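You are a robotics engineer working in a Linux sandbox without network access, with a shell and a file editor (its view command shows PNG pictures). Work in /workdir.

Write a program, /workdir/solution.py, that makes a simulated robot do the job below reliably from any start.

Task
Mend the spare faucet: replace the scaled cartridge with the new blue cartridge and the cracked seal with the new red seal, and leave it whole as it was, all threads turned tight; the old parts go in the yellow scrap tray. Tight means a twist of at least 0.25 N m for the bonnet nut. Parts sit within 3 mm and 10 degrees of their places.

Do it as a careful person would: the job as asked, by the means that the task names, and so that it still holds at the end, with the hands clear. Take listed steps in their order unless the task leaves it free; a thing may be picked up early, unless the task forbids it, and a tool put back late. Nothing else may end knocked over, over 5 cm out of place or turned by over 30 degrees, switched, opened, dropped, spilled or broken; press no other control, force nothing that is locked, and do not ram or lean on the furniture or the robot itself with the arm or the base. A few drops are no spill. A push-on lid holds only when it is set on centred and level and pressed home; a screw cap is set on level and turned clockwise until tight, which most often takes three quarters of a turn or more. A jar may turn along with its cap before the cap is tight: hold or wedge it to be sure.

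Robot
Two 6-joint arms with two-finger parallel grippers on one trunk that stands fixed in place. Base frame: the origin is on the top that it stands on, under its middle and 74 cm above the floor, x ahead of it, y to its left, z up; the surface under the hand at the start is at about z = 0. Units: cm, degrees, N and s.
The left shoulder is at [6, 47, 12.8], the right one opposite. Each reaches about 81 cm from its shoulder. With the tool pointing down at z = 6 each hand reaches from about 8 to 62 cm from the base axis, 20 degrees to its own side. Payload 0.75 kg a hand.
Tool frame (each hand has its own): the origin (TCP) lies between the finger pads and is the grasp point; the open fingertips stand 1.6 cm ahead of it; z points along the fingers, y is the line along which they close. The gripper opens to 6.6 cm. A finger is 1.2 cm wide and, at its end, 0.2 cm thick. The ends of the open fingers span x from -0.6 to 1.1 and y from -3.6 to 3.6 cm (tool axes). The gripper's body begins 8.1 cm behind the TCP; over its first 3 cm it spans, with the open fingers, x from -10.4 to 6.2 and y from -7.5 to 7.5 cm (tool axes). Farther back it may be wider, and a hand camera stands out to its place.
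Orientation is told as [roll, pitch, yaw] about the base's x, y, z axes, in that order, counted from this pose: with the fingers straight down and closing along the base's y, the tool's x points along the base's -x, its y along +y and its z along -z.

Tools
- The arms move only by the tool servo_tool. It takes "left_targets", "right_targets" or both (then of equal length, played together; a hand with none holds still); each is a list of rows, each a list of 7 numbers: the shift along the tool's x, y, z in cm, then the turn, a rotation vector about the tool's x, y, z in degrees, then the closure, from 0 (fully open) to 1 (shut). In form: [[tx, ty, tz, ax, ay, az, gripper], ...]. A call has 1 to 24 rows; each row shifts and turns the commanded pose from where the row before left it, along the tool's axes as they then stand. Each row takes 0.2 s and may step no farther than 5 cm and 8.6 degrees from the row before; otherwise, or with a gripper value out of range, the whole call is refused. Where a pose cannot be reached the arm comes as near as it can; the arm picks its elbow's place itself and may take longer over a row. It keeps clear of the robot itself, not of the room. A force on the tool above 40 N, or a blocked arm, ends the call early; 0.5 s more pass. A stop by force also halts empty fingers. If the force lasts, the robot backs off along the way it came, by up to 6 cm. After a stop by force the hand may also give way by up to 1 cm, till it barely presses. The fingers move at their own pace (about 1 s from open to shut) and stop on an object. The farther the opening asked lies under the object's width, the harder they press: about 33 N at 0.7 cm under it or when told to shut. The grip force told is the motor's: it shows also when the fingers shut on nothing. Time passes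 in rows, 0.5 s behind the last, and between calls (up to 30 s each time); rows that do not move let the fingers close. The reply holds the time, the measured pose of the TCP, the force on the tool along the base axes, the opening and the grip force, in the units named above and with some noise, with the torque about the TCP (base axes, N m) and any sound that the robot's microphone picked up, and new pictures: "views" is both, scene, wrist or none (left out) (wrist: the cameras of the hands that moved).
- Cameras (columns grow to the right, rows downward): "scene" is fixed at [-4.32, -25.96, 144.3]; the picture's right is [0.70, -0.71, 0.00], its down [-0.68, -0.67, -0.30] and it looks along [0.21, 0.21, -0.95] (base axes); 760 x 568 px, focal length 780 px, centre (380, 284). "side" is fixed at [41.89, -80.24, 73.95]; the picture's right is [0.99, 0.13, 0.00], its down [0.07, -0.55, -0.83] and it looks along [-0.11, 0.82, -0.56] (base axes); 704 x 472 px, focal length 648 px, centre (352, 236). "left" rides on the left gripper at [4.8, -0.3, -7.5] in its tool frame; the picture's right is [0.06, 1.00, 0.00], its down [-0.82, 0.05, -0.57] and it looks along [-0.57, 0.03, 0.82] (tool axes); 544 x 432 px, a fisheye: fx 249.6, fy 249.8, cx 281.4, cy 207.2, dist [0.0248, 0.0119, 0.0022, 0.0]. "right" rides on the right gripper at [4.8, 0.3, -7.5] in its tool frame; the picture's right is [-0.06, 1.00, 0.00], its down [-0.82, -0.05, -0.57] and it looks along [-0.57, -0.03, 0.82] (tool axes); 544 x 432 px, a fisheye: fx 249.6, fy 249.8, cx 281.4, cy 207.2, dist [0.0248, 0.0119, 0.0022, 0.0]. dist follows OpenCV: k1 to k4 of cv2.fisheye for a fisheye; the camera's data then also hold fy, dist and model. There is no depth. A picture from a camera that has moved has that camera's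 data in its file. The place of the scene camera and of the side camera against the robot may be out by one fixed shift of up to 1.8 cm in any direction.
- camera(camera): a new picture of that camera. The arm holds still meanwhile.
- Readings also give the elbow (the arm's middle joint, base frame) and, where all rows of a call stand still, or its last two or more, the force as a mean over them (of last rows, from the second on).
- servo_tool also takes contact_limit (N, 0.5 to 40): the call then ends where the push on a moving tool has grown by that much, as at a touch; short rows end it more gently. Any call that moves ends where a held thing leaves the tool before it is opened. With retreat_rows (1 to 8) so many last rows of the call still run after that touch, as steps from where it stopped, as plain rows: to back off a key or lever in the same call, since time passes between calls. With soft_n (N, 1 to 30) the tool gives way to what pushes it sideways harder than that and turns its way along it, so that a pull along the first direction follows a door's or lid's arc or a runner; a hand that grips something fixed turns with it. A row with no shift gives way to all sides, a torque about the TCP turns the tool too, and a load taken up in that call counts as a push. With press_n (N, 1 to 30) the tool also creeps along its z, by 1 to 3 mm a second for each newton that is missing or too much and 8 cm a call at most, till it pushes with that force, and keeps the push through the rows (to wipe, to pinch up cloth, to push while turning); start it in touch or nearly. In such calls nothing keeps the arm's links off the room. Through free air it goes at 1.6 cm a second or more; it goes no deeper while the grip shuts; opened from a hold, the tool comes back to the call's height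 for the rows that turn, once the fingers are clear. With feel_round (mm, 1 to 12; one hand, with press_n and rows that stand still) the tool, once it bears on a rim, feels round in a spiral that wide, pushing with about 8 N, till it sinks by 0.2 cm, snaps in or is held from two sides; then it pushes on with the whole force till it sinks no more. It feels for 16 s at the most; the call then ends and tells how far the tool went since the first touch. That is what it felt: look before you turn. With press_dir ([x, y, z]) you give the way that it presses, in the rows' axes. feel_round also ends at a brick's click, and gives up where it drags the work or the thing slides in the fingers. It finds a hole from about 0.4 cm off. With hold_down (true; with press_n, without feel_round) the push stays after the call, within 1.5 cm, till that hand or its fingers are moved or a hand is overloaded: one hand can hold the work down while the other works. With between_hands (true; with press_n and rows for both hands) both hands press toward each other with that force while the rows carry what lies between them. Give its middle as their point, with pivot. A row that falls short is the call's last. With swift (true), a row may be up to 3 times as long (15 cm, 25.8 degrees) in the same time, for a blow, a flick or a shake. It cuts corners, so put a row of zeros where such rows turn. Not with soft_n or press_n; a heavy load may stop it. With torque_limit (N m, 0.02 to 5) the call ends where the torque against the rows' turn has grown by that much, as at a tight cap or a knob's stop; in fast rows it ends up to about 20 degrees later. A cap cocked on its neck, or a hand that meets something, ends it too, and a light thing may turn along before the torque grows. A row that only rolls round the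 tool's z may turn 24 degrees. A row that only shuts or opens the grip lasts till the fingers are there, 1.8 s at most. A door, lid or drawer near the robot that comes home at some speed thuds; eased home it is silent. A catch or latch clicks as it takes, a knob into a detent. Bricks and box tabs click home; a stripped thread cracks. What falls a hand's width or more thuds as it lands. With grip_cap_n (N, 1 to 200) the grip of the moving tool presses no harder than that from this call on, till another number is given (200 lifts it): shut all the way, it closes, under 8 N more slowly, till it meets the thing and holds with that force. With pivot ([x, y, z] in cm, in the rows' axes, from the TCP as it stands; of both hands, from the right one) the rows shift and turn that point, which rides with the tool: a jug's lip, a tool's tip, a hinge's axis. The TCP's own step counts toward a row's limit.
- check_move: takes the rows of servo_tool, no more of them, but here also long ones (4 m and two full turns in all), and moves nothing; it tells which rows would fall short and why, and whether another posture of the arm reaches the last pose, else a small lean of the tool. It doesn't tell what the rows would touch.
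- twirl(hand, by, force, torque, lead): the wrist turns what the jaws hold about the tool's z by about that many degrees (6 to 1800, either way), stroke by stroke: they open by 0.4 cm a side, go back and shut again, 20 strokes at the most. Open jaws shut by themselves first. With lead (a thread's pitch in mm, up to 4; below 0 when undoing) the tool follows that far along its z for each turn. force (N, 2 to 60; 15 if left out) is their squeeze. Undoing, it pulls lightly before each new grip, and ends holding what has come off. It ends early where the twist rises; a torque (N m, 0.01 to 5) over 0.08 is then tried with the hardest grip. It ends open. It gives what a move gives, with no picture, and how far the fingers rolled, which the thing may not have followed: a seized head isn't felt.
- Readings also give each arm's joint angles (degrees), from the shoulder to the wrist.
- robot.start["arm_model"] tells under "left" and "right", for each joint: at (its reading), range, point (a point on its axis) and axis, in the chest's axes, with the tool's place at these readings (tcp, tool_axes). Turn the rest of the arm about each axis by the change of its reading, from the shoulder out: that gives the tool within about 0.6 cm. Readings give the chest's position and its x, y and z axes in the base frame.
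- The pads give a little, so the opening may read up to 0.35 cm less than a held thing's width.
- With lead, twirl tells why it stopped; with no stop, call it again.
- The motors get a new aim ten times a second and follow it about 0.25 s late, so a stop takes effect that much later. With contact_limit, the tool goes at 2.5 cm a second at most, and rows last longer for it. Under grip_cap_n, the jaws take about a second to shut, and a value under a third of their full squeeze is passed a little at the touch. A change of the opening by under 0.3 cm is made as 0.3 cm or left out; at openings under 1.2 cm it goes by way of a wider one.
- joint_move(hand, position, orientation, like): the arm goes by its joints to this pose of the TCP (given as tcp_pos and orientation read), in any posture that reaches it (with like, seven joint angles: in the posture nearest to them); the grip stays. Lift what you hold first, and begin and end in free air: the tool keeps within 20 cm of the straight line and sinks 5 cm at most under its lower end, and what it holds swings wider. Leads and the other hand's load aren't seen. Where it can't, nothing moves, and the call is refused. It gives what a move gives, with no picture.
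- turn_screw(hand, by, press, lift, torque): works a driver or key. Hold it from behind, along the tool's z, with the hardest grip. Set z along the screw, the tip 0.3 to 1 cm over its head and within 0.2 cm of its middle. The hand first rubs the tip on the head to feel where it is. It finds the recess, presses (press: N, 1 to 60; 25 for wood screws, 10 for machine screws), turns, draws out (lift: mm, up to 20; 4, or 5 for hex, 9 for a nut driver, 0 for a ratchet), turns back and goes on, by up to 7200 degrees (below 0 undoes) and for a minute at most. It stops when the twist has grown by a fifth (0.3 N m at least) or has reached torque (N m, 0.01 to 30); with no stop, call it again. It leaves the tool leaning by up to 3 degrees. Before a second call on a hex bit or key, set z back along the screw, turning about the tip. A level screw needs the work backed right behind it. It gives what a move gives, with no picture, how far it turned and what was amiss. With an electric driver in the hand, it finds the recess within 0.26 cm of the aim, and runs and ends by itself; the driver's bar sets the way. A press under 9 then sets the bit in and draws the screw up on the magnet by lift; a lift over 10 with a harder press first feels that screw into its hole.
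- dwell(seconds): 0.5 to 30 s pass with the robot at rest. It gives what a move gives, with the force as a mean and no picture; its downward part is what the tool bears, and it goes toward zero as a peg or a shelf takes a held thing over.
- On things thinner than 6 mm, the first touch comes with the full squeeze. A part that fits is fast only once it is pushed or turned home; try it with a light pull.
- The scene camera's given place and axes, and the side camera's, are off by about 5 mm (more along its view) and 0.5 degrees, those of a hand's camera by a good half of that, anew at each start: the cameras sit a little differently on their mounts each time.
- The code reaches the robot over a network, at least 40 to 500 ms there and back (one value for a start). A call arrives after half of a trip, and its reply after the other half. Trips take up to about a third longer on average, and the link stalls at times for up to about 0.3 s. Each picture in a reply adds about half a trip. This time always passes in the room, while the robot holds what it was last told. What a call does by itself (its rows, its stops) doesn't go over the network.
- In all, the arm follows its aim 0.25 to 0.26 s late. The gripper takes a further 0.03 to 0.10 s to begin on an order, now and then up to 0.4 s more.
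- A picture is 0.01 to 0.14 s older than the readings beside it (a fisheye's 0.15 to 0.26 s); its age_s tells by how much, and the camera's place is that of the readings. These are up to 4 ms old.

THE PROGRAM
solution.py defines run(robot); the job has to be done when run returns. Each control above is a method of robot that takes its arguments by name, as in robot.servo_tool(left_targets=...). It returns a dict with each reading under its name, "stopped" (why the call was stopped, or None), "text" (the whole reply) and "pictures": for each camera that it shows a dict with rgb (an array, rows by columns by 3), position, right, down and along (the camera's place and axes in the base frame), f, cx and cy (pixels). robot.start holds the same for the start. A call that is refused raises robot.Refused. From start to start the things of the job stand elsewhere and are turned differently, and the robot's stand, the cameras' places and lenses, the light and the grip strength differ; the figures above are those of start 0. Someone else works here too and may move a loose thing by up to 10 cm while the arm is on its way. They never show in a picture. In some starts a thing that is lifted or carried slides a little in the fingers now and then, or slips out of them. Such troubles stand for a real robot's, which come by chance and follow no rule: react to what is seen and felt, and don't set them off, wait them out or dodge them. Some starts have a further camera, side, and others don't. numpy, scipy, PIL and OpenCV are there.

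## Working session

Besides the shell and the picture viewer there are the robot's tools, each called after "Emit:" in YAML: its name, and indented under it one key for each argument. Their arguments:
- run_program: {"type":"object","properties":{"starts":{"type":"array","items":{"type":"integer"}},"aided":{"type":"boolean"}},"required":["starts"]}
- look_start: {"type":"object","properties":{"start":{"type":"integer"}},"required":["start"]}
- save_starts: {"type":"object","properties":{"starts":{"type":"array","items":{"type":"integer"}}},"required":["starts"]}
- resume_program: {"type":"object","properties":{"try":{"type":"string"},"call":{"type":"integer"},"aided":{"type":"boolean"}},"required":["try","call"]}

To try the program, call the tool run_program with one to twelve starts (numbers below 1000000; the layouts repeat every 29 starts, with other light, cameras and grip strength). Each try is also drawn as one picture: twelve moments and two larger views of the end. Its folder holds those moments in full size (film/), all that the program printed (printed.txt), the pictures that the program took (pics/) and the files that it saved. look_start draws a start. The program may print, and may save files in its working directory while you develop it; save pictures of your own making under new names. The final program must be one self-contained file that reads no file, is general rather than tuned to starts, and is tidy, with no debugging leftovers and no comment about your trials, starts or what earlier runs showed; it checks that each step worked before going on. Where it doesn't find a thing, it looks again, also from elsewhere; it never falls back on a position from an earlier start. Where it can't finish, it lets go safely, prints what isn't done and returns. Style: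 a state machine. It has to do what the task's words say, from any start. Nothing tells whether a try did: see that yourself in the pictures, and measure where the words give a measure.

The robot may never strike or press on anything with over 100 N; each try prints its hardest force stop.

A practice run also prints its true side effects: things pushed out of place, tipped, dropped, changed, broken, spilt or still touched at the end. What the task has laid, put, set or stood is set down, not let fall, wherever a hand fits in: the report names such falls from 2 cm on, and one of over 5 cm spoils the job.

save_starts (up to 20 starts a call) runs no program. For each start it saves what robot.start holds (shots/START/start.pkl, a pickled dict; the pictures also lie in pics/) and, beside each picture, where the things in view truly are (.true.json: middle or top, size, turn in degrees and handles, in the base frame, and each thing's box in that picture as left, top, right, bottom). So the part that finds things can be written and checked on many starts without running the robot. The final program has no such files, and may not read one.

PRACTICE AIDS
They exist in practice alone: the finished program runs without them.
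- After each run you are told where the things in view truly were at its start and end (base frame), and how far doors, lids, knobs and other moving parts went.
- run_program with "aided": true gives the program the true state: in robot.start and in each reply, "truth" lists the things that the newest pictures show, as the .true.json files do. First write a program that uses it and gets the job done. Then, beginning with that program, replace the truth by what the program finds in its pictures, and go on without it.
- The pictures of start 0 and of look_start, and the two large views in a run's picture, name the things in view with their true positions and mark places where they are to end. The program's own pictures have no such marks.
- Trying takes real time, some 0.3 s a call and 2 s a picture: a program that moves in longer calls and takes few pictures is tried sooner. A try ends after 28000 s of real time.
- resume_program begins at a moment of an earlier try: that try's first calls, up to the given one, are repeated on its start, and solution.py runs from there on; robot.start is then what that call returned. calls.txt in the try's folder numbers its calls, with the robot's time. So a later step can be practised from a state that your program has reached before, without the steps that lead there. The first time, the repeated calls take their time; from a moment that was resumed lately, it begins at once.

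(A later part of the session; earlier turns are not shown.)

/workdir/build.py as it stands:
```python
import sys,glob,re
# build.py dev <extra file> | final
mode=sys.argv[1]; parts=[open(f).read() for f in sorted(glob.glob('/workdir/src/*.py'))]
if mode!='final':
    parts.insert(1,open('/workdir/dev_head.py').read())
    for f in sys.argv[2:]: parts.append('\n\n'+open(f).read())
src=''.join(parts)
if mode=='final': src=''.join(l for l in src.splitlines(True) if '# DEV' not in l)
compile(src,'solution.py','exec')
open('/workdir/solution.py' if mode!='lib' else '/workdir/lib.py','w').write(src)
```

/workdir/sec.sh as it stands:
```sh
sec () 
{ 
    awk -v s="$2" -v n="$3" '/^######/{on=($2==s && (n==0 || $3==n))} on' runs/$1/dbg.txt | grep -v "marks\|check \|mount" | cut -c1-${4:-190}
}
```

```bash
cd /workdir && ls runs/014_start47/pics/*right.png | sed 's/.*\///' | tr '\n' ' ' | cut -c1-900; cat mont.py | head -20
```

```text
000_right.png 171_right.png 174_right.png 175_right.png 178_right.png 180_right.png 188_right.png 190_right.png 192_right.png 195_right.png 197_right.png 204_right.png 206_right.png 208_right.png 210_right.png 213_right.png 214_right.png 217_right.png 218_right.png 221_right.png 225_right.png 230_right.png 232_right.png 235_right.png 236_right.png 238_right.png 242_right.png 248_right.png 251_right.png 253_right.png 255_right.png 263_right.png 265_right.png 267_right.png 271_right.png 272_right.png 276_right.png 278_right.png 279_right.png 281_right.png 288_right.png 291_right.png 293_right.png 295_right.png 296_right.png 299_right.png 301_right.png 302_right.png 303_right.png 307_right.png 309_right.png 319_right.png 
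import cv2,sys,numpy as np
def mont(ims,cols,out,scale=1):
    ims=[cv2.imread(i) if isinstance(i,str) else i for i in ims]
    h=max(i.shape[0] for i in ims); w=max(i.shape[1] for i in ims)
    t=[]
    for i in ims:
        z=np.zeros((h,w,3),np.uint8); z[:i.shape[0],:i.shape[1]]=i if i.ndim==3 else i[...,None]; t.append(z)
    while len(t)%cols: t.append(np.zeros((h,w,3),np.uint8))
    m=np.vstack([np.hstack(t[k:k+cols]) for k in range(0,len(t),cols)])
    if scale!=1: m=cv2.resize(m,None,fx=scale,fy=scale,interpolation=cv2.INTER_AREA if scale<1 else cv2.INTER_CUBIC)
    cv2.imwrite(out,m)
if __name__=='__main__':
    # mont.py cols scale x0,y0,x1,y1|- files...
    cols=int(sys.argv[1]); sc=float(sys.argv[2]); ims=[]
    for f in sys.argv[4:]:
        im=cv2.imread(f)
        if sys.argv[3]!='-':
            x0,y0,x1,y1=map(int,sys.argv[3].split(',')); im=im[y0:y1,x0:x1]
        im=cv2.resize(im,None,fx=sc,fy=sc,interpolation=cv2.INTER_AREA if sc<1 else cv2.INTER_CUBIC)
        cv2.putText(im,f.split('/')[-1][:-4],(2,12),0,0.45,(255,0,255),1)
```

```bash
cd /workdir && cd runs/014_start47/pics && python3 ../../../mont.py 3 0.9 - 204_right.png 206_right.png 208_right.png 2>&1; ls -la /workdir/pics/m.png; tail -3 /workdir/mont.py
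```

```text
-rw-r--r-- 1 agent agent 713360 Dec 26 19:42 /workdir/pics/m.png
        cv2.putText(im,f.split('/')[-1][:-4],(2,12),0,0.45,(255,0,255),1)
        ims.append(im)
    mont(ims,cols,'/workdir/pics/m.png')
```

View /workdir/pics/m.png

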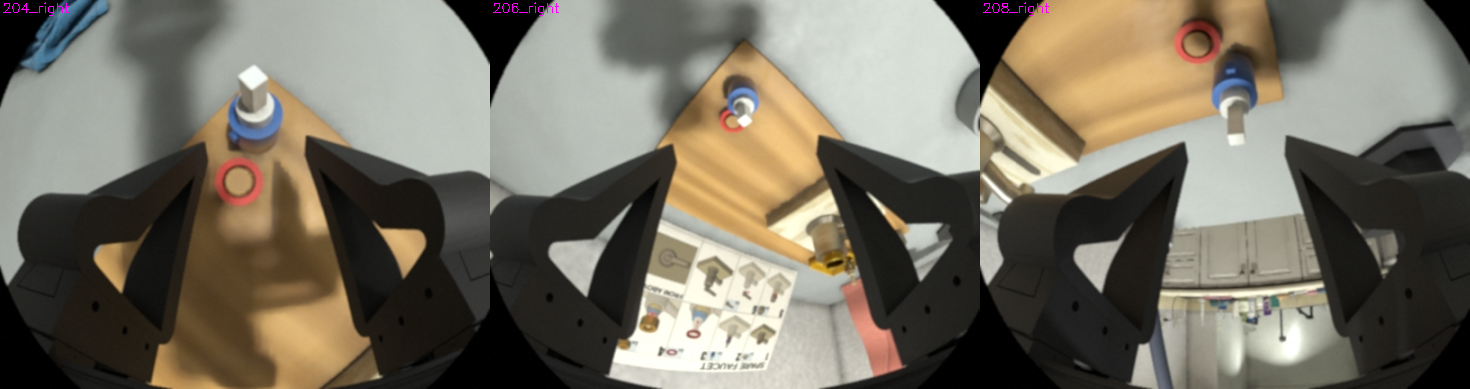

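```bash
cd /workdir && cd runs/014_start47/pics && python3 ../../../mont.py 3 1.6 130,20,420,260 210_right.png 213_right.png 214_right.png
```

```text
(no output)
```

View /workdir/pics/m.png

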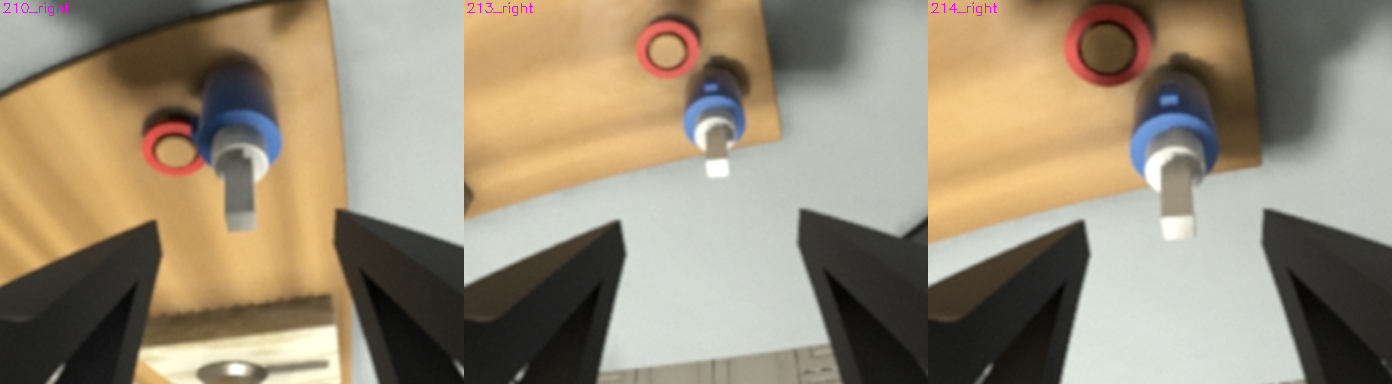

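```bash
cd /workdir && . ./sec.sh; sec 014_start33 fit_cartridge 1 200 | grep -v "settle \|faucet 0" | tail -22;  sec 014_start33 fit_cartridge 2 200 | grep -v "settle \|faucet 0" | head -22
```

```text
  SEARCH new cartridge 3 0 0.26 [-24.66 -18.61   0.03] 74 0.25 [-25.02 -18.32   0.03] 31 T [-16.75 -23.12  -0.8 ] 174/90
  SEARCH new cartridge 3 90 0.36 [-20.62 -19.64   1.45] -17 0.36 [-20.63 -19.65   1.44] -17 T [-16.75 -23.12  -0.8 ] 174/90
  chose 0 of 45 room 9.9 twist 0
  spots new cartridge [0.15] [[-22.  -13.2   2.3]] T [-16.75 -23.12  -0.8 ] 174/90
  chose 4 of 45 room 9.9 twist 69
  SEARCH new cartridge 3 0 0.00 [-22.  -13.2   2.3] 0 T [-16.75 -23.12  -0.8 ] 174/90
  SEARCH new cartridge 3 90 0.09 [-25.25 -14.67   1.47] -244 0.08 [-23.9  -14.12   1.49] -248 T [-16.75 -23.12  -0.8 ] 174/90
  SEARCH new cartridge 12 0 0.00 [  0. -18.   0.] 0 T [-16.75 -23.12  -0.8 ] 174/90
  SEARCH new cartridge 12 90 0.00 [  0. -18.   0.] 0 T [-16.75 -23.12  -0.8 ] 174/90
  chose 0 of 45 room 9.9 twist 0
  spots new cartridge [0.19] [[-22.8 -16.8   2.3]] T [-16.75 -23.12  -0.8 ] 174/90
  chose 4 of 45 room 9.9 twist 70
  SEARCH new cartridge 3 0 0.23 [-24.53 -18.81   0.  ] 74 0.14 [-21.12 -19.65   0.01] 73 T [-16.75 -23.12  -0.8 ] 174/90
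  SEARCH new cartridge 3 90 0.43 [-20.63 -19.69   1.52] -12 0.42 [-20.65 -19.71   1.53] -13 T [-16.75 -23.12  -0.8 ] 174/90
  SEARCH new cartridge 12 0 0.28 [-20.83 -18.6   -0.01] 67 0.27 [-20.86 -18.61   0.04] -9 T [-16.75 -23.12  -0.8 ] 174/90
  SEARCH new cartridge 12 90 0.47 [-20.98 -17.63   1.45] -14 0.44 [-20.94 -17.61   1.49] -14 T [-16.75 -23.12  -0.8 ] 174/90
  chose 4 of 45 room 9.9 twist 70
  SEARCH new cartridge 3 0 0.16 [-21.47 -19.37   0.01] 17 0.16 [-21.48 -19.35   0.01] 19 T [-16.75 -23.12  -0.8 ] 174/90
  SEARCH new cartridge 3 90 0.45 [-20.68 -19.54   1.5 ] -13 0.36 [-20.73 -19.63   1.45] -16 T [-16.75 -23.12  -0.8 ] 174/90
  chose 9 of 10 room 2.2 twist 74
  loose new cartridge 0.21 [-20.24 -18.66   1.55] -18/90 moved [0.44 0.89 0.05] T [-16.75 -23.12  -0.8 ] 174/90
TROUBLE fit_cartridge the new cartridge is not where it was
###### fit_cartridge 2 t 307.5 #159
== find new cartridge t 307.5 #159 r [-18.03 -20.07   9.28] h-13 l30 w 4.4 F [-0.1, 0.2, 2.5] 0.07
  chose 4 of 45 room 9.9 twist 71
  SEARCH new cartridge 3 0 0.19 [-24.23 -18.09   0.15] 72 0.19 [-24.22 -18.1    0.16] 57 T [-16.75 -23.12  -0.8 ] 174/90
  SEARCH new cartridge 3 90 0.44 [-20.46 -19.28   1.49] -17 0.43 [-20.47 -19.28   1.48] -17 T [-16.75 -23.12  -0.8 ] 174/90
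  chose 9 of 45 room 9.9 twist 42
  spots new cartridge [0.2] [[-21.2 -16.    2.3]] T [-16.75 -23.12  -0.8 ] 174/90
  chose 4 of 45 room 9.9 twist 70
  SEARCH new cartridge 3 0 0.00 [-21.2 -16.    2.3] 0 T [-16.75 -23.12  -0.8 ] 174/90
  SEARCH new cartridge 3 90 0.00 [-21.2 -16.    2.3] 0 T [-16.75 -23.12  -0.8 ] 174/90
  SEARCH new cartridge 12 0 0.35 [-18.94 -19.92  -0.1 ] 80 0.25 [-19.92 -19.59  -0.03] 62 T [-16.75 -23.12  -0.8 ] 174/90
  SEARCH new cartridge 12 90 0.33 [-19.75 -17.12   1.53] -13 0.32 [-19.75 -17.15   1.53] -14 T [-16.75 -23.12  -0.8 ] 174/90
  chose 2 of 45 room 9.9 twist 37
  SEARCH new cartridge 3 0 0.38 [-16.95 -23.72  -0.02] -1 0.31 [-16.88 -23.45   0.  ] -2 T [-16.75 -23.12  -0.8 ] 174/90
  SEARCH new cartridge 3 90 0.73 [-13.45 -23.59   1.68] -7 0.71 [-13.45 -23.6    1.69] -7 T [-16.75 -23.12  -0.8 ] 174/90
  chose 9 of 10 room 2.4 twist 55
  loose new cartridge 0.64 [-13.23 -23.51   1.98] -8/89 moved [0.22 0.08 0.3 ] T [-16.75 -23.12  -0.8 ] 174/90
  loose new cartridge 0.56 [-13.15 -23.49   2.08] -8/89 moved [0.08 0.02 0.11] T [-16.75 -23.12  -0.8 ] 174/90
  settled [0.06 0.11 0.09]
== seized new cartridge t 342.2 #173 r [-14.85 -23.39   2.57] h-8 l31 w 3.05 F [-4.9, -5.3, 1.9] -0.11
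  held new cartridge 0.53 [-13.2  -23.77   5.43] tilt 89.0 slid [ 0.01 -0.03 -0.03] T [-16.85 -23.42   2.5 ] 173/90
  chose 899 of 1611 room 1.5 twist 82
```

```bash
cd /workdir && . ./sec.sh; awk '/^######/{on=($2=="lever_on")} on' runs/014_start42/dbg.txt | grep -v "check \|settle \|mount" | cut -c1-170 | tail -52
```

```text
###### lever_on 1 t 608.0 #319
  chose 0 of 1 room 2.8 twist 2
  marks right [56  3 38] change [ 0.01  0.05 -0.02] [ 0.08 -0.12  0.05] surprise 0.1
  loose lever 0.60 [  8.16 -16.98   0.9 ] 33/11 moved [ 0.22 -0.09 -0.18] T [  7.84 -17.08  -0.4 ] 33/11
  loose lever 0.65 [  8.04 -17.04   1.04] 33/11 moved [-0.12 -0.05  0.14] T [  7.84 -17.08  -0.4 ] 33/11
  settled [0.03 0.03 0.09]
== seized lever t 618.4 #325 r [  7.69 -17.26   3.1 ] h33 l30 w 2.7 F [2.1, 1.7, -0.5] 0.03
  held lever 0.45 [  8.26 -16.94   4.68] tilt 12.2 slid [-0.08  0.   -0.05] T [  8.01 -16.94   3.1 ] 34/12
  marks right [90 48  0] change [-0.09 -0.03 -0.  ] [-0.29  0.14  0.19] surprise 0.2
  held lever 0.49 [-2.38 -3.47 17.23] tilt 1.3 slid [-0.01 -0.   -0.02] T [-2.45 -3.3  17.1 ] 0/1
  faucet 0.51 [ 0.05 -0.12] -0.1 shift [-0.07  0.02  0.  ] T [0. 0.] 0
  settled [ 0.4  -0.05  0.08]
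  marks right [110  79   0] change [0.01 0.01 0.03] [ 0.03 -0.03 -0.13] surprise 0.0
  held lever 0.53 [ 0.03 -0.12 17.  ] tilt 0.1 slid [-0.    0.   -0.01] T [ 0.05  0.1  17.  ] 0/1
  faucet 0.27 [ 0.01 -0.13] 0.1 shift [-0.06  0.   -0.01] T [0. 0.] 0
  centre 17.15 [ 0.05 -0.   -0.15]
  centre 16.4 [ 0.05 -0.    0.6 ]
  settled [-0.08  0.11  0.13]
  marks right [95 80  0] change [-0.01  0.01  0.  ] [ 0.05 -0.    0.03] surprise 0.0
  held lever 0.53 [ 0.04 -0.21 16.28] tilt 0.2 slid [-0.    0.   -0.01] T [-0.05  0.   16.3 ] 0/0
  faucet 0.28 [ 0.01 -0.11] 0.2 shift [-0.03  0.   -0.02] T [0. 0.] 0
  centre 16.4 [ 0.06 -0.11 -0.12]
  settled [-0.04  0.03  0.03]
  marks right [98 78  0] change [-0.02  0.   -0.01] [-0.03  0.02  0.06] surprise 0.0
  held lever 0.50 [ 0.01 -0.12 16.35] tilt 0.5 slid [ 0. -0.  0.] T [-0.05  0.   16.3 ] 0/0
  faucet 0.29 [ 0.01 -0.12] 0.2 shift [-0.06  0.   -0.  ] T [0. 0.] 0
  centre 16.4 [ 0.04 -0.02 -0.05]
== nodded lever t 636.2 #336 r [-0.03 -0.06 17.23] h0 l17 w 2.68 F [0.1, 0.5, 3.4] -0.03
  sink [-0.09 -0.02 -0.33]
  sink [-0.08 -0.04 -0.31]
== sunk lever t 640.5 #339 r [-0.01 -0.06 16.75] h0 l17 w 2.68 F [-0.1, 0.1, -5.7] -0.01
  marks right [38 72  0] change [-0.01 -0.01  0.03] [-0.02 -0.02 -0.03] surprise 0.0
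  held lever 0.51 [ 0.07 -0.08 14.81] tilt 0.8 slid [-0.01 -0.    0.01] T [ 0.05  0.1  14.8 ] 0/0
  faucet 0.49 [-0.01 -0.11] 0.2 shift [-0.06  0.01 -0.02] T [0. 0.] 0
  foot [ 0.11  0.02 14.82]
  marks right [122  32   0] change [ 0.07  0.16 -0.03] [ 0.19 -0.03 -0.32] surprise 0.9
  faucet 0.43 [ 0.06 -0.37] 0.4 shift [0.   0.52 0.02] T [0.  0.1] 0
  gauge lever 0.31 [-0.07  0.06 14.87] tilt 1.8 T [ 0.05  0.06 14.2 ] 3/5
  marks right [111  75   0] change [ 0.06 -0.18  0.13] [-0.31  0.06  0.1 ] surprise 1.3
  faucet 0.32 [ 0.04 -0.3 ] -0.1 shift [-0.02  0.02 -0.03] T [0.  0.1] 0
```

```bash
cd /workdir && awk '/^######/{on=($2=="survey")} on' runs/014_start33/dbg.txt | cut -c1-200 | head -14;  awk '/^######/{on=($2=="fit_cartridge")} on' runs/014_start33/dbg.txt | grep "marks\|== \|mount\|TROUBLE\|check\|spots" | cut -c1-150 | head -60
```

```text
###### survey 1 t 0 #0
board [34.5   6.29  0.  ] 0.26745607355361756 0.8502598
  mount left [ 4.64 -0.35 -6.85] 0.95 6.6
  marks left [206  46   0] change [-0.09  0.86  0.59] [-2.1   1.01  0.11] surprise 1.6
  mount right [ 4.88  0.5  -7.22] 0.92 6.6
  marks right [102   0   5] change [0.19 4.87 0.55] [9.61 0.42 1.7 ] surprise 19.2
  TRAY 0.44 0.42 [ 8.59 18.79  0.9 ] -89 0.48 [ 8.02 20.46  0.88] 4 T [ 8.  20.5  0.9] 0/0
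  spots new cartridge [0.51 0.17] [[-15.2 -23.6   2.3]] T [-16.75 -23.12  -0.8 ] 174/90
  spots new seal [0.21 0.09] [[ -4.4 -24.    2.3]] T [ -4.  -24.    1.7] -180/0
  check [ 5.18 22.14 20.71] every row is in reach
  chose 0 of 45 room 9.9 twist 0
  mount left [ 4.64 -0.33 -6.85] 0.94 6.6
  marks left [75  5 48] change [-0.29  0.52 -0.2 ] [ 0.25 -0.11 -0.09] surprise 1.5
  TRAY 0.91 0.78 [ 8.2  20.62  0.86] -0 0.35 [ 9.38 19.16  0.91] -270 0.78 [ 8.2  20.63  0.86] -0 T [ 8.  20.5  0.9] 0/0
== find new cartridge t 0.0 #133 r [ -4.63 -47.    33.23] h1 l9 w 6.6 F [-0.6, -0.2, -0.2] -0.01
  check [-16.46 -26.17  18.25] every row is in reach
  mount right [ 4.87  0.5  -7.22] 0.91 6.6
  marks right [10  0  8] change [-0.29 -1.48  0.33] [ 0.42  0.27 -0.66] surprise 3.3
  check [-17.46 -26.68  23.67] every row is in reach
  mount right [ 4.88  0.49 -7.22] 0.88 6.6
  marks right [10  3  6] change [ 0.57 -0.78 -0.12] [-1.03  0.56 -0.38] surprise 1.8
  spots new cartridge [0.19] [[-22.8 -17.6   2.3]] T [-16.75 -23.12  -0.8 ] 174/90
  check [-20.59 -19.43  18.25] every row is in reach
  mount right [ 4.89  0.5  -7.21] 0.92 6.6
  marks right [0 2 8] change [-0.24 -0.12  0.  ] [0.14 0.07 0.21] surprise 0.2
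  check [-20.68 -19.76  18.25] every row is in reach
  mount right [ 4.88  0.5  -7.22] 0.92 6.6
  marks right [0 3 6] change [ 0.28 -0.18  0.11] [-0.18 -0.12  0.37] surprise 0.2
  check [-16.26 -27.27  23.67] every row is in reach
  mount right [ 4.87  0.49 -7.22] 0.9 6.6
  marks right [6 0 1] change [ 0.52 -0.24  0.05] [-0.86 -0.17  1.51] surprise 1.3
  spots new cartridge [0.19] [[-22.  -16.4   2.3]] T [-16.75 -23.12  -0.8 ] 174/90
  check [-19.82 -18.26  18.25] every row is in reach
  mount right [ 4.89  0.5  -7.21] 0.92 6.6
  marks right [0 3 9] change [-0.09 -0.23 -0.02] [-0.13  0.12  0.18] surprise 0.1
  check [-20.23 -18.47  18.25] every row is in reach
  marks right [0 3 6] change [-0.16 -0.03  0.01] [ 0.19  0.08 -0.12] surprise 0.0
  check [ -2.52 -20.87  23.67] every row is in reach
  marks right [9 0 0] change [ 0.26 -0.04  0.08] [-0.04 -0.39  0.  ] surprise 0.1
  spots new cartridge [0.15] [[-22.  -13.2   2.3]] T [-16.75 -23.12  -0.8 ] 174/90
  check [-19.79 -15.03  18.25] every row is in reach
  marks right [1 0 8] change [ 0.25 -0.16  0.05] [-0.31 -0.1   0.1 ] surprise 0.1
  check [-15.63 -23.45  23.67] every row is in reach
  marks right [168  30  90] change [ 3.46 -2.67  1.03] [-6.97 -9.68  4.71] surprise 65.2
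  spots new cartridge [0.19] [[-22.8 -16.8   2.3]] T [-16.75 -23.12  -0.8 ] 174/90
  check [-20.59 -18.62  18.25] every row is in reach
  marks right [67  0  1] change [4.43 1.64 2.28] [ 4.17 -8.16  6.75] surprise 34.5
  check [-20.7  -18.96  18.25] every row is in reach
  marks right [13  6  7] change [-1.65  0.68 -0.81] [-0.55  2.15 11.98] surprise 24.1
  check [-22.28 -19.19   2.04] every row is in reach
  marks right [22  0  0] change [-0.08 -3.25  0.58] [-2.47  1.82  7.11] surprise 13.4
TROUBLE fit_cartridge the new cartridge is not where it was
== find new cartridge t 307.5 #159 r [-18.03 -20.07   9.28] h-13 l30 w 4.4 F [-0.1, 0.2, 2.5] 0.07
  check [-20.45 -20.96  18.25] every row is in reach
  marks right [61  0  0] change [4.24 0.65 2.03] [ 2.69 -8.64  6.66] surprise 25.8
  check [-21.08 -28.27  21.94] every row is in reach
  marks right [201  10  62] change [ 2.76 -3.25  0.42] [ -7.74 -11.21   4.62] surprise 38.8
  spots new cartridge [0.2] [[-21.2 -16.    2.3]] T [-16.75 -23.12  -0.8 ] 174/90
  check [-19.06 -17.91  18.25] every row is in reach
  marks right [37 30 41] change [ 3.97 -2.02  0.97] [-4.24 -8.79  7.  ] surprise 24.8
  check [-18.18 -22.68  18.25] every row is in reach
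  marks right [117   8  46] change [-1.29  0.09 -0.38] [-0.64 -2.37  0.11] surprise 8.6
  check [-15.07 -23.4    2.22] every row is in reach
  marks right [55  0  0] change [ 0.31 -0.12 -0.16] [ 0.12 -0.58 -0.03] surprise 2.3
== seized new cartridge t 342.2 #173 r [-14.85 -23.39   2.57] h-8 l31 w 3.05 F [-4.9, -5.3, 1.9] -0.11
  marks right [4 0 0] change [ 0.01 -0.    0.01] [ 0.   -0.03  0.  ] surprise 0.0
  check [  4.4  -22.3    2.79] every row is in reach
  marks right [52 16 29] change [-0.18  0.17 -0.69] [-0.04 -0.68  0.19] surprise 2.2
== down new cartridge t 354.9 #181 r [  4.35 -22.08   2.8 ] h-258 l30 w 3.05 F [6.5, 6.9, -4.3] -0.06
  marks right [65 19 28] change [-0.   -0.01  0.03] [ 0.03 -0.05  0.08] surprise 0.0
  check [  4.62 -23.04   3.07] every row is in reach
== seized new cartridge t 367.0 #189 r [  4.58 -22.92   3.14] h-260 l52 w 3.0 F [-4.6, -1.6, 1.7] -0.22
  check [  0.45 -26.27   3.67] every row is in reach
  marks right [52  0  0] change [-0.01  0.02 -0.03] [-0.01  0.08  0.08] surprise 0.0
```

```bash
cd /workdir && cat src/c_board.py
```

```text
# ---------------------------------------------------------------- the board and the faucet's slab as landmarks
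# The work frame is the board's, with its origin on the table under the faucet's place.
# Boxes are (x from, x to, y from, y to, top).

BOARD = (-11.45, 15.43, -29.0, 29.0, 0.87)
SLAB = (-9.98, 7.0, -7.48, 7.48, 3.67)
COLUMN = (-2.8, 2.8, -2.8, 2.8, 14.0)
SPOUT = (-9.0, 0.0, -1.3, 1.3, 9.4)


def box_rim(box, spacing):
    """Points along a box's top edges, with their outward normals."""
    x0, x1, y0, y1, top = box
    corners = np.array([[x0, y0, top], [x1, y0, top], [x1, y1, top], [x0, y1, top]])
    points, normals = [], []
    for a, b in zip(corners, np.roll(corners, -1, 0)):
        length = np.linalg.norm(b - a)
        t = np.linspace(0.6, length - 0.6, int(length / spacing))[:, None] / length
        points.append(a + t * (b - a))
        normals.append(np.tile(np.cross(b - a, UP) / length, (len(t), 1)))
    return np.vstack(points), np.vstack(normals)


BOARD_RIM, SLAB_RIM = box_rim(BOARD, 0.6), box_rim(SLAB, 0.35)


def behind_box(box, points, eye, foot=0.0, margin=0.4):
    ray = eye - points
    ray = np.where(np.abs(ray) < 1e-6, 1e-6, ray)
    a = (vec(box[0] - margin, box[2] - margin, foot) - points) / ray
    b = (vec(box[1] + margin, box[3] + margin, box[4] + margin / 2) - points) / ray
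    enter, leave = np.minimum(a, b).max(-1), np.maximum(a, b).min(-1)
    return (enter < leave) & (leave > 0)


def landmark_edges(eye, faucet, cover=Solid()):
    """Edges seen from `eye`: points, normals that leave the wood, and 0 for the board's outline,
    1 for the slab against the wood, 2 for the slab's top against its own side."""
    points, normals = BOARD_RIM[0].copy(), BOARD_RIM[1]
    points[((eye - points) * normals).sum(1) > 0, 2] = -0.04
    seen = ~behind_box(SLAB, faucet.local(points), faucet.local(eye))
    top, out = faucet.place(SLAB_RIM[0]), SLAB_RIM[1] @ faucet.R.T
    facing = ((eye - top) * out).sum(1) / (eye[2] - SLAB[4])
    ground = top + (top - eye) * (SLAB[4] - BOARD[4]) / (eye[2] - SLAB[4])
    clear = ((facing < -0.02) & (ground[:, 0] > BOARD[0] + 0.4) & (ground[:, 0] < BOARD[1] - 0.4)) | (facing > 0.15)
    top[facing > 0, 2] += 0.11
    kind = np.r_[np.zeros(seen.sum()), np.where(facing[clear] > 0, 2, 1)]
    points, normals = np.vstack([points[seen], top[clear]]), np.vstack([normals[seen], -out[clear]])
    sight = faucet.local(points), faucet.local(eye)
    free = ~behind_box(COLUMN, *sight, 0, 0.2) & ~behind_box(SPOUT, *sight, 6, 0.2) & ~cover.hides(points, eye)
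    return points[free], normals[free], kind[free]


def contrast(view, shade, inner, outer):
    """How much stronger a shade is at the inner pixels than at the outer ones: the mean along the last axis, 1 at most."""
    maps = np.dstack([shade, view.lit * view.clear])
    inner, outer = sample(maps, inner), sample(maps, outer)
    return (np.clip((inner[..., 0] - outer[..., 0]) / 0.15, -1, 1) * inner[..., 1] * outer[..., 1]).mean(-1)


def place_outline(view, shade, points, normals, placings):
    """The pose, near one of the placings (x, y, yaw), at which an outline best bounds a shade, and how well."""
    def pixels(X):
        flat = (X[:, 0] + 1j * X[:, 1]) * np.exp(1j * np.radians(placings[:, 2:])) + placings[:, :1] + 1j * placings[:, 1:2]
        return view.project(np.dstack([flat.real, flat.imag, np.broadcast_to(X[:, 2], flat.shape)]))

    for margin in (1.5, 0.9, 0.5):
        score = contrast(view, shade, pixels(points - margin * normals), pixels(points + margin * normals))
        best = placings[score > score.max() - 0.01]
        best = best[np.linalg.norm(best - best.mean(0), axis=1).argmin()]
        placings = best + margin * grid(*[np.linspace(-1.2, 1.2, 11)] * 3) * [1, 1, 60 / level_length(points).max()]
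    return upright(best[0], best[1], 0, best[2]), score.max()


def find_board(view):
    """The work frame as a fixed camera sees it."""
    points, normals = np.vstack([BOARD_RIM[0], SLAB_RIM[0]])[::6], np.vstack([BOARD_RIM[1], -SLAB_RIM[1]])[::6]
    return place_outline(view, view.warmth, points, normals, grid(np.arange(15, 55, 1.5), np.arange(-30, 30, 1.5), np.arange(-20, 21, 5)))


def find_slab(view, faucet):
    """The faucet's pose, looked for widely about the given one."""
    placings = vec(*faucet.p[:2], faucet.yaw) + grid(np.arange(-12, 12.1, 1.2), np.arange(-12, 12.1, 1.2), np.arange(-32, 33, 8))
    return place_outline(view, view.warmth, SLAB_RIM[0][::4], -SLAB_RIM[1][::4], placings)


def find_tray(view):
    _, green, blue = cv2.split(view.soft)
    placings = grid(np.arange(-14, 18, 1.2), np.arange(-6, 42, 1.2), np.arange(-90, 90, 15))
    return place_outline(view, 0.6 * (green - blue) / (green + blue + 20), *box_rim((-4.8, 4.8, -6.3, 6.3, 2.8), 1.0), placings)


def turned_to_landmarks(view, faucet):
    """The view's pose, turned by up to ten degrees about each axis so that the wood's outline fits."""
    points, normals, kind = landmark_edges(view.pose.p, faucet)
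    points, normals = points[kind < 2][::3], normals[kind < 2][::3]
    normal, (uv, slope) = view.edge_frame(points, np.cross(normals, UP), normals)[1], view.slope(points)
    slope = np.cross(slope, (points - view.pose.p)[:, None])
    turns = np.radians(grid(*[np.arange(-10.5, 10.6, 1.5)] * 3))
    moved = uv + (turns @ slope.reshape(-1, 3).T).reshape(len(turns), -1, 2)
    return view.pose.changed(np.r_[0, 0, 0, turns[contrast(view, view.warmth, moved - 6 * normal, moved + 6 * normal).argmax()]])


def trace_landmarks(view, uv, normal, kind, reach):
    """How far along its normal each edge is seen from its pixel, and whether it is seen at all."""
    steps = np.arange(-reach - 5, reach + 5.1)
    warmth, lit = profiles(view.warmth, uv, normal, steps), profiles(view.lit, uv, normal, steps) > 0.99
    shade = -0.4 * np.log(profiles(view.soft, uv, normal, steps)[..., 2] + 15)
    level = np.where(kind[:, None] == 2, shade, warmth)
    lit |= (kind[:, None] == 2) & lit[:, -1:]
    drop = (level[:, 3:-7] + level[:, 2:-8] - level[:, 7:-3] - level[:, 8:-2]) / 2
    drop *= lit[:, 1:-9] & lit[:, 5:-5] & lit[:, 9:-1]
    best = (np.minimum(drop, 0.25) + 0.2 * drop - 0.02 * np.abs(steps[5:-5]) / reach).argmax(1)
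    offset = steps[5:-5][best]
    fine = np.arange(-5, 5.1, 0.5)
    colour = profiles(view.rgb, uv + offset[:, None] * normal, normal, fine)
    ground = colour[:, -3:, 0].sum(1) / (colour[:, -3:, 2].sum(1) + 1)
    level = np.where(kind[:, None] == 0, colour[..., 0] - ground[:, None] * colour[..., 2], -colour[..., 2])
    offset = offset + peak_centre((level[:, :-2] - level[:, 2:]) * np.exp(-fine[1:-1] ** 2 / 32), fine[1:-1])
    return offset, (drop[np.arange(len(drop)), best] > 0.06) & (sample(view.clear, uv) > 0.5)


def fit_landmarks(view, spread, faucet, cover=Solid()):
    """Fits the camera's pose, whose covariance is `spread`, and the faucet's to the landmarks. Returns both poses,
    what the picture tells about the first (inverse covariance) and how many points of each kind fit."""
    given, stood = view.pose, faucet
    prior = np.diag(np.r_[np.zeros(6), 1 / vec(0.2, 0.2, np.radians(1.0)) ** 2])
    own = np.zeros((9, 9))
    own[:6, :6] = np.linalg.inv(spread)
    view = view.posed(turned_to_landmarks(view, faucet) if np.diag(spread)[3:].max() > np.radians(2.2) ** 2 else given)
    for reach in (12, 6, 3):
        points, normals, kind = landmark_edges(view.pose.p, faucet, cover)
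        uv, normal, gain = view.edge_frame(points, np.cross(normals, UP), normals)
        offset, seen = trace_landmarks(view, uv, normal, kind, reach)
        points, normal, gain, kind = points[seen], normal[seen], gain[seen], kind[seen]
        found, on_slab, loose = uv[seen] + offset[seen, None] * normal, kind[:, None] > 0, faucet.local(points)
        J = np.c_[-gain, np.cross(gain, points - view.pose.p), on_slab * np.c_[gain[:, :2], np.cross(points - faucet.p, gain)[:, 2]]]
        for scale in reach / vec(2, 3, 4):
            miss = ((found - view.project(np.where(on_slab, faucet.place(loose), points))) * normal).sum(1)
            weight = np.where(kind == 0, 0.3, 0.15) / (1 + (miss / max(scale, 1.0)) ** 2) ** 2
            told, moved = J.T @ (J * weight[:, None]) + prior, faucet.change_from(stood)[[0, 1, 5]]
            step = np.linalg.solve(told + own, J.T @ (weight * miss) - (prior + own) @ np.r_[view.pose.change_from(given), moved])
            view.pose, faucet = view.pose.changed(step[:6]), faucet.changed(vec(*step[6:8], 0, 0, 0, step[8]))
    told = told[:6, :6] - told[:6, 6:] @ np.linalg.solve(told[6:, 6:], told[6:, :6])
    return view.pose, faucet, told, np.bincount(kind[np.abs(miss) < 1.2].astype(int), minlength=3)
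```

```bash
cd /workdir && python3 build.py lib && grep -m2 -h "marks" runs/01[014]_*/dbg.txt | cut -c1-110 | awk '{print $NF, $0}' | sort -n | tail -12; cd runs/014_start33/pics && python3 ../../../mont.py 2 1 - 000_right.png 000_left.png
```

```text
5.1   marks left [217  85   0] change [-0.77  1.43 -0.14] [ 2.02 -1.74 -4.03] surprise 5.1
5.2   marks right [159  40  46] change [0.69 0.65 0.03] [ 3.92 -3.12 -1.53] surprise 5.2
5.4   marks left [206  39  48] change [0.04 1.14 0.54] [-4.29  2.5  -2.93] surprise 5.4
5.5   marks left [214 108   0] change [ 0.76 -2.72  0.12] [-1.35 -1.1   5.36] surprise 5.5
6.0   marks right [198  85   0] change [-1.94  1.52 -0.4 ] [-2.7  -3.24 -0.57] surprise 6.0
6.2   marks left [201  63  48] change [0.26 2.43 0.56] [ 0.12  3.38 -5.38] surprise 6.2
6.2   marks left [201  63  48] change [0.26 2.43 0.56] [ 0.12  3.38 -5.38] surprise 6.2
6.3   marks left [78 51 48] change [0.58 3.11 0.23] [-3.72 -1.39 -1.78] surprise 6.3
6.4   marks right [205  88   0] change [ 0.12 -2.49  0.16] [-2.2   2.32  5.68] surprise 6.4
8.0   marks left [205  68  47] change [1.09 2.47 0.84] [-1.41  4.65 -4.41] surprise 8.0
9.6   marks left [221  86   0] change [-0.2  -0.22  0.26] [-2.95  0.15  7.1 ] surprise 9.6
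19.2   marks right [102   0   5] change [0.19 4.87 0.55] [9.61 0.42 1.7 ] surprise 19.2
```

View /workdir/pics/m.png

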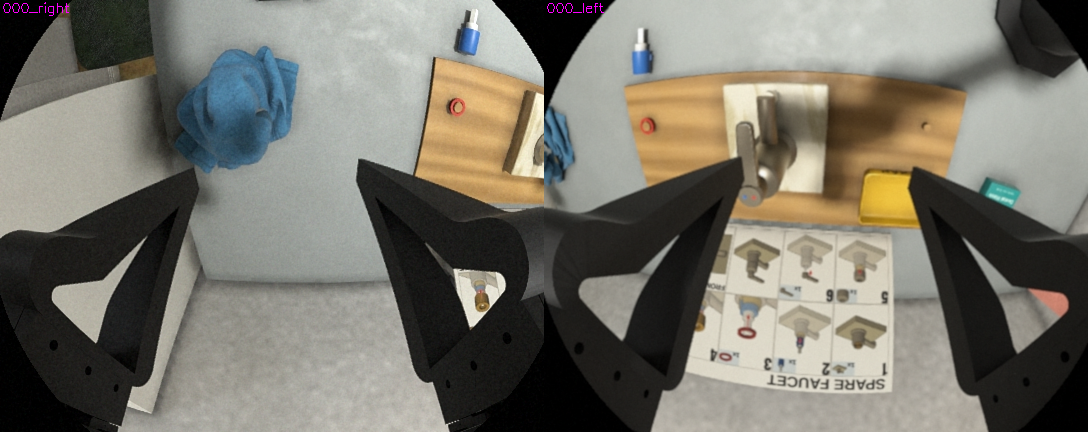

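Emit:
save_starts:
  starts: [33,42,47,41,100,101,102,103,104,105,106,107,108,109,110,111,112,113,114,115]

```text
shots/33: start.pkl, pics/000_scene.true.json, pics/000_right.true.json, pics/000_left.true.json, pics/000_side.true.json
shots/42: start.pkl, pics/000_scene.true.json, pics/000_right.true.json, pics/000_left.true.json, pics/000_side.true.json
shots/47: start.pkl, pics/000_scene.true.json, pics/000_right.true.json, pics/000_left.true.json, pics/000_side.true.json
shots/41: start.pkl, pics/000_scene.true.json, pics/000_right.true.json, pics/000_left.true.json, pics/000_side.true.json
shots/100: start.pkl, pics/000_scene.true.json, pics/000_right.true.json, pics/000_left.true.json, pics/000_side.true.json
shots/101: start.pkl, pics/000_scene.true.json, pics/000_right.true.json, pics/000_left.true.json, pics/000_side.true.json
shots/102: start.pkl, pics/000_scene.true.json, pics/000_right.true.json, pics/000_left.true.json, pics/000_side.true.json
shots/103: start.pkl, pics/000_scene.true.json, pics/000_right.true.json, pics/000_left.true.json, pics/000_side.true.json
shots/104: start.pkl, pics/000_scene.true.json, pics/000_right.true.json, pics/000_left.true.json, pics/000_side.true.json
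shots/105: start.pkl, pics/000_scene.true.json, pics/000_right.true.json, pics/000_left.true.json, pics/000_side.true.json
shots/106: start.pkl, pics/000_scene.true.json, pics/000_right.true.json, pics/000_left.true.json, pics/000_side.true.json
shots/107: start.pkl, pics/000_scene.true.json, pics/000_right.true.json, pics/000_left.true.json, pics/000_side.true.json
shots/108: start.pkl, pics/000_scene.true.json, pics/000_right.true.json, pics/000_left.true.json, pics/000_side.true.json
shots/109: start.pkl, pics/000_scene.true.json, pics/000_right.true.json, pics/000_left.true.json, pics/000_side.true.json
shots/110: start.pkl, pics/000_scene.true.json, pics/000_right.true.json, pics/000_left.true.json, pics/000_side.true.json
shots/111: start.pkl, pics/000_scene.true.json, pics/000_right.true.json, pics/000_left.true.json, pics/000_side.true.json
shots/112: start.pkl, pics/000_scene.true.json, pics/000_right.true.json, pics/000_left.true.json, pics/000_side.true.json
shots/113: start.pkl, pics/000_scene.true.json, pics/000_right.true.json, pics/000_left.true.json, pics/000_side.true.json
shots/114: start.pkl, pics/000_scene.true.json, pics/000_right.true.json, pics/000_left.true.json, pics/000_side.true.json
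shots/115: start.pkl, pics/000_scene.true.json, pics/000_right.true.json, pics/000_left.true.json, pics/000_side.true.json
```

```bash
cd /workdir; cat data.py; sed -n 1,140p src/a_base.py | sed -n 95,140p
```

```text
import pickle,json,glob,cv2,numpy as np
def start(i): return pickle.load(open(f'/workdir/shots/{i}/start.pkl','rb'))
def truth(i):
    th={}
    for f in glob.glob(f'/workdir/shots/{i}/pics/*.true.json'):
        for t in json.load(open(f))['things']: th[t['name']]=t
    return th
def F(i): return np.array([*truth(i)['faucet dome']['centre'][:2],0.])
def pic(f):
    d=json.load(open(f[:-4]+'.json')); d['rgb']=cv2.imread(f)[...,::-1].copy(); return d

    def at_height(self, z):
        return Pose(vec(self.p[0], self.p[1], z), self.R)

    def back(self, distance):
        return self.plus(-distance * self.R[:, 2])

    @property
    def yaw(self):
        return bearing(self.R[:, 1]) - 90

    @property
    def tilt(self):
        return np.degrees(np.arccos(np.clip(self.R[2, 2], -1, 1)))


def upright(x=0.0, y=0.0, z=0.0, yaw=0.0):
    return Pose(vec(x, y, z), rot_z(yaw))


def read_pose(reply, side):
    roll, pitch, yaw = reply[side + "_orientation"]
    return Pose(vec(*reply[side + "_tcp_pos"]), rot_z(yaw) @ rot_y(pitch) @ rot([np.radians(roll), 0, 0]) @ attitude(0))


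class Kinematics:
    """The arm's six turning joints, as robot.start describes them."""
    JOINTS = [0, 1, 3, 4, 5, 6]

    def __init__(self, start, side):
        model = start["arm_model"][side]
        chest = np.array(start["chest position"])
        self.home = np.radians(model["at"])[self.JOINTS]
        self.limits = np.radians(model["range"])[self.JOINTS]
        self.points = np.array(model["point"])[self.JOINTS] + chest
        self.axes = unit(np.array(model["axis"])[self.JOINTS])
        self.tool = Pose(np.array(model["tcp"]) + chest, nearest_rotation(np.array(model["tool_axes"]).T))

    def forward(self, q):
        """The tool's pose and its Jacobian."""
        R, t, axes, points = np.eye(3), np.zeros(3), np.empty((6, 3)), np.empty((6, 3))
        for i in range(6):
            axes[i], points[i] = R @ self.axes[i], R @ self.points[i] + t
            R = R @ rot(self.axes[i] * (q[i] - self.home[i]))
            t = points[i] - R @ self.points[i]
        pose = Pose(t, R) @ self.tool
```

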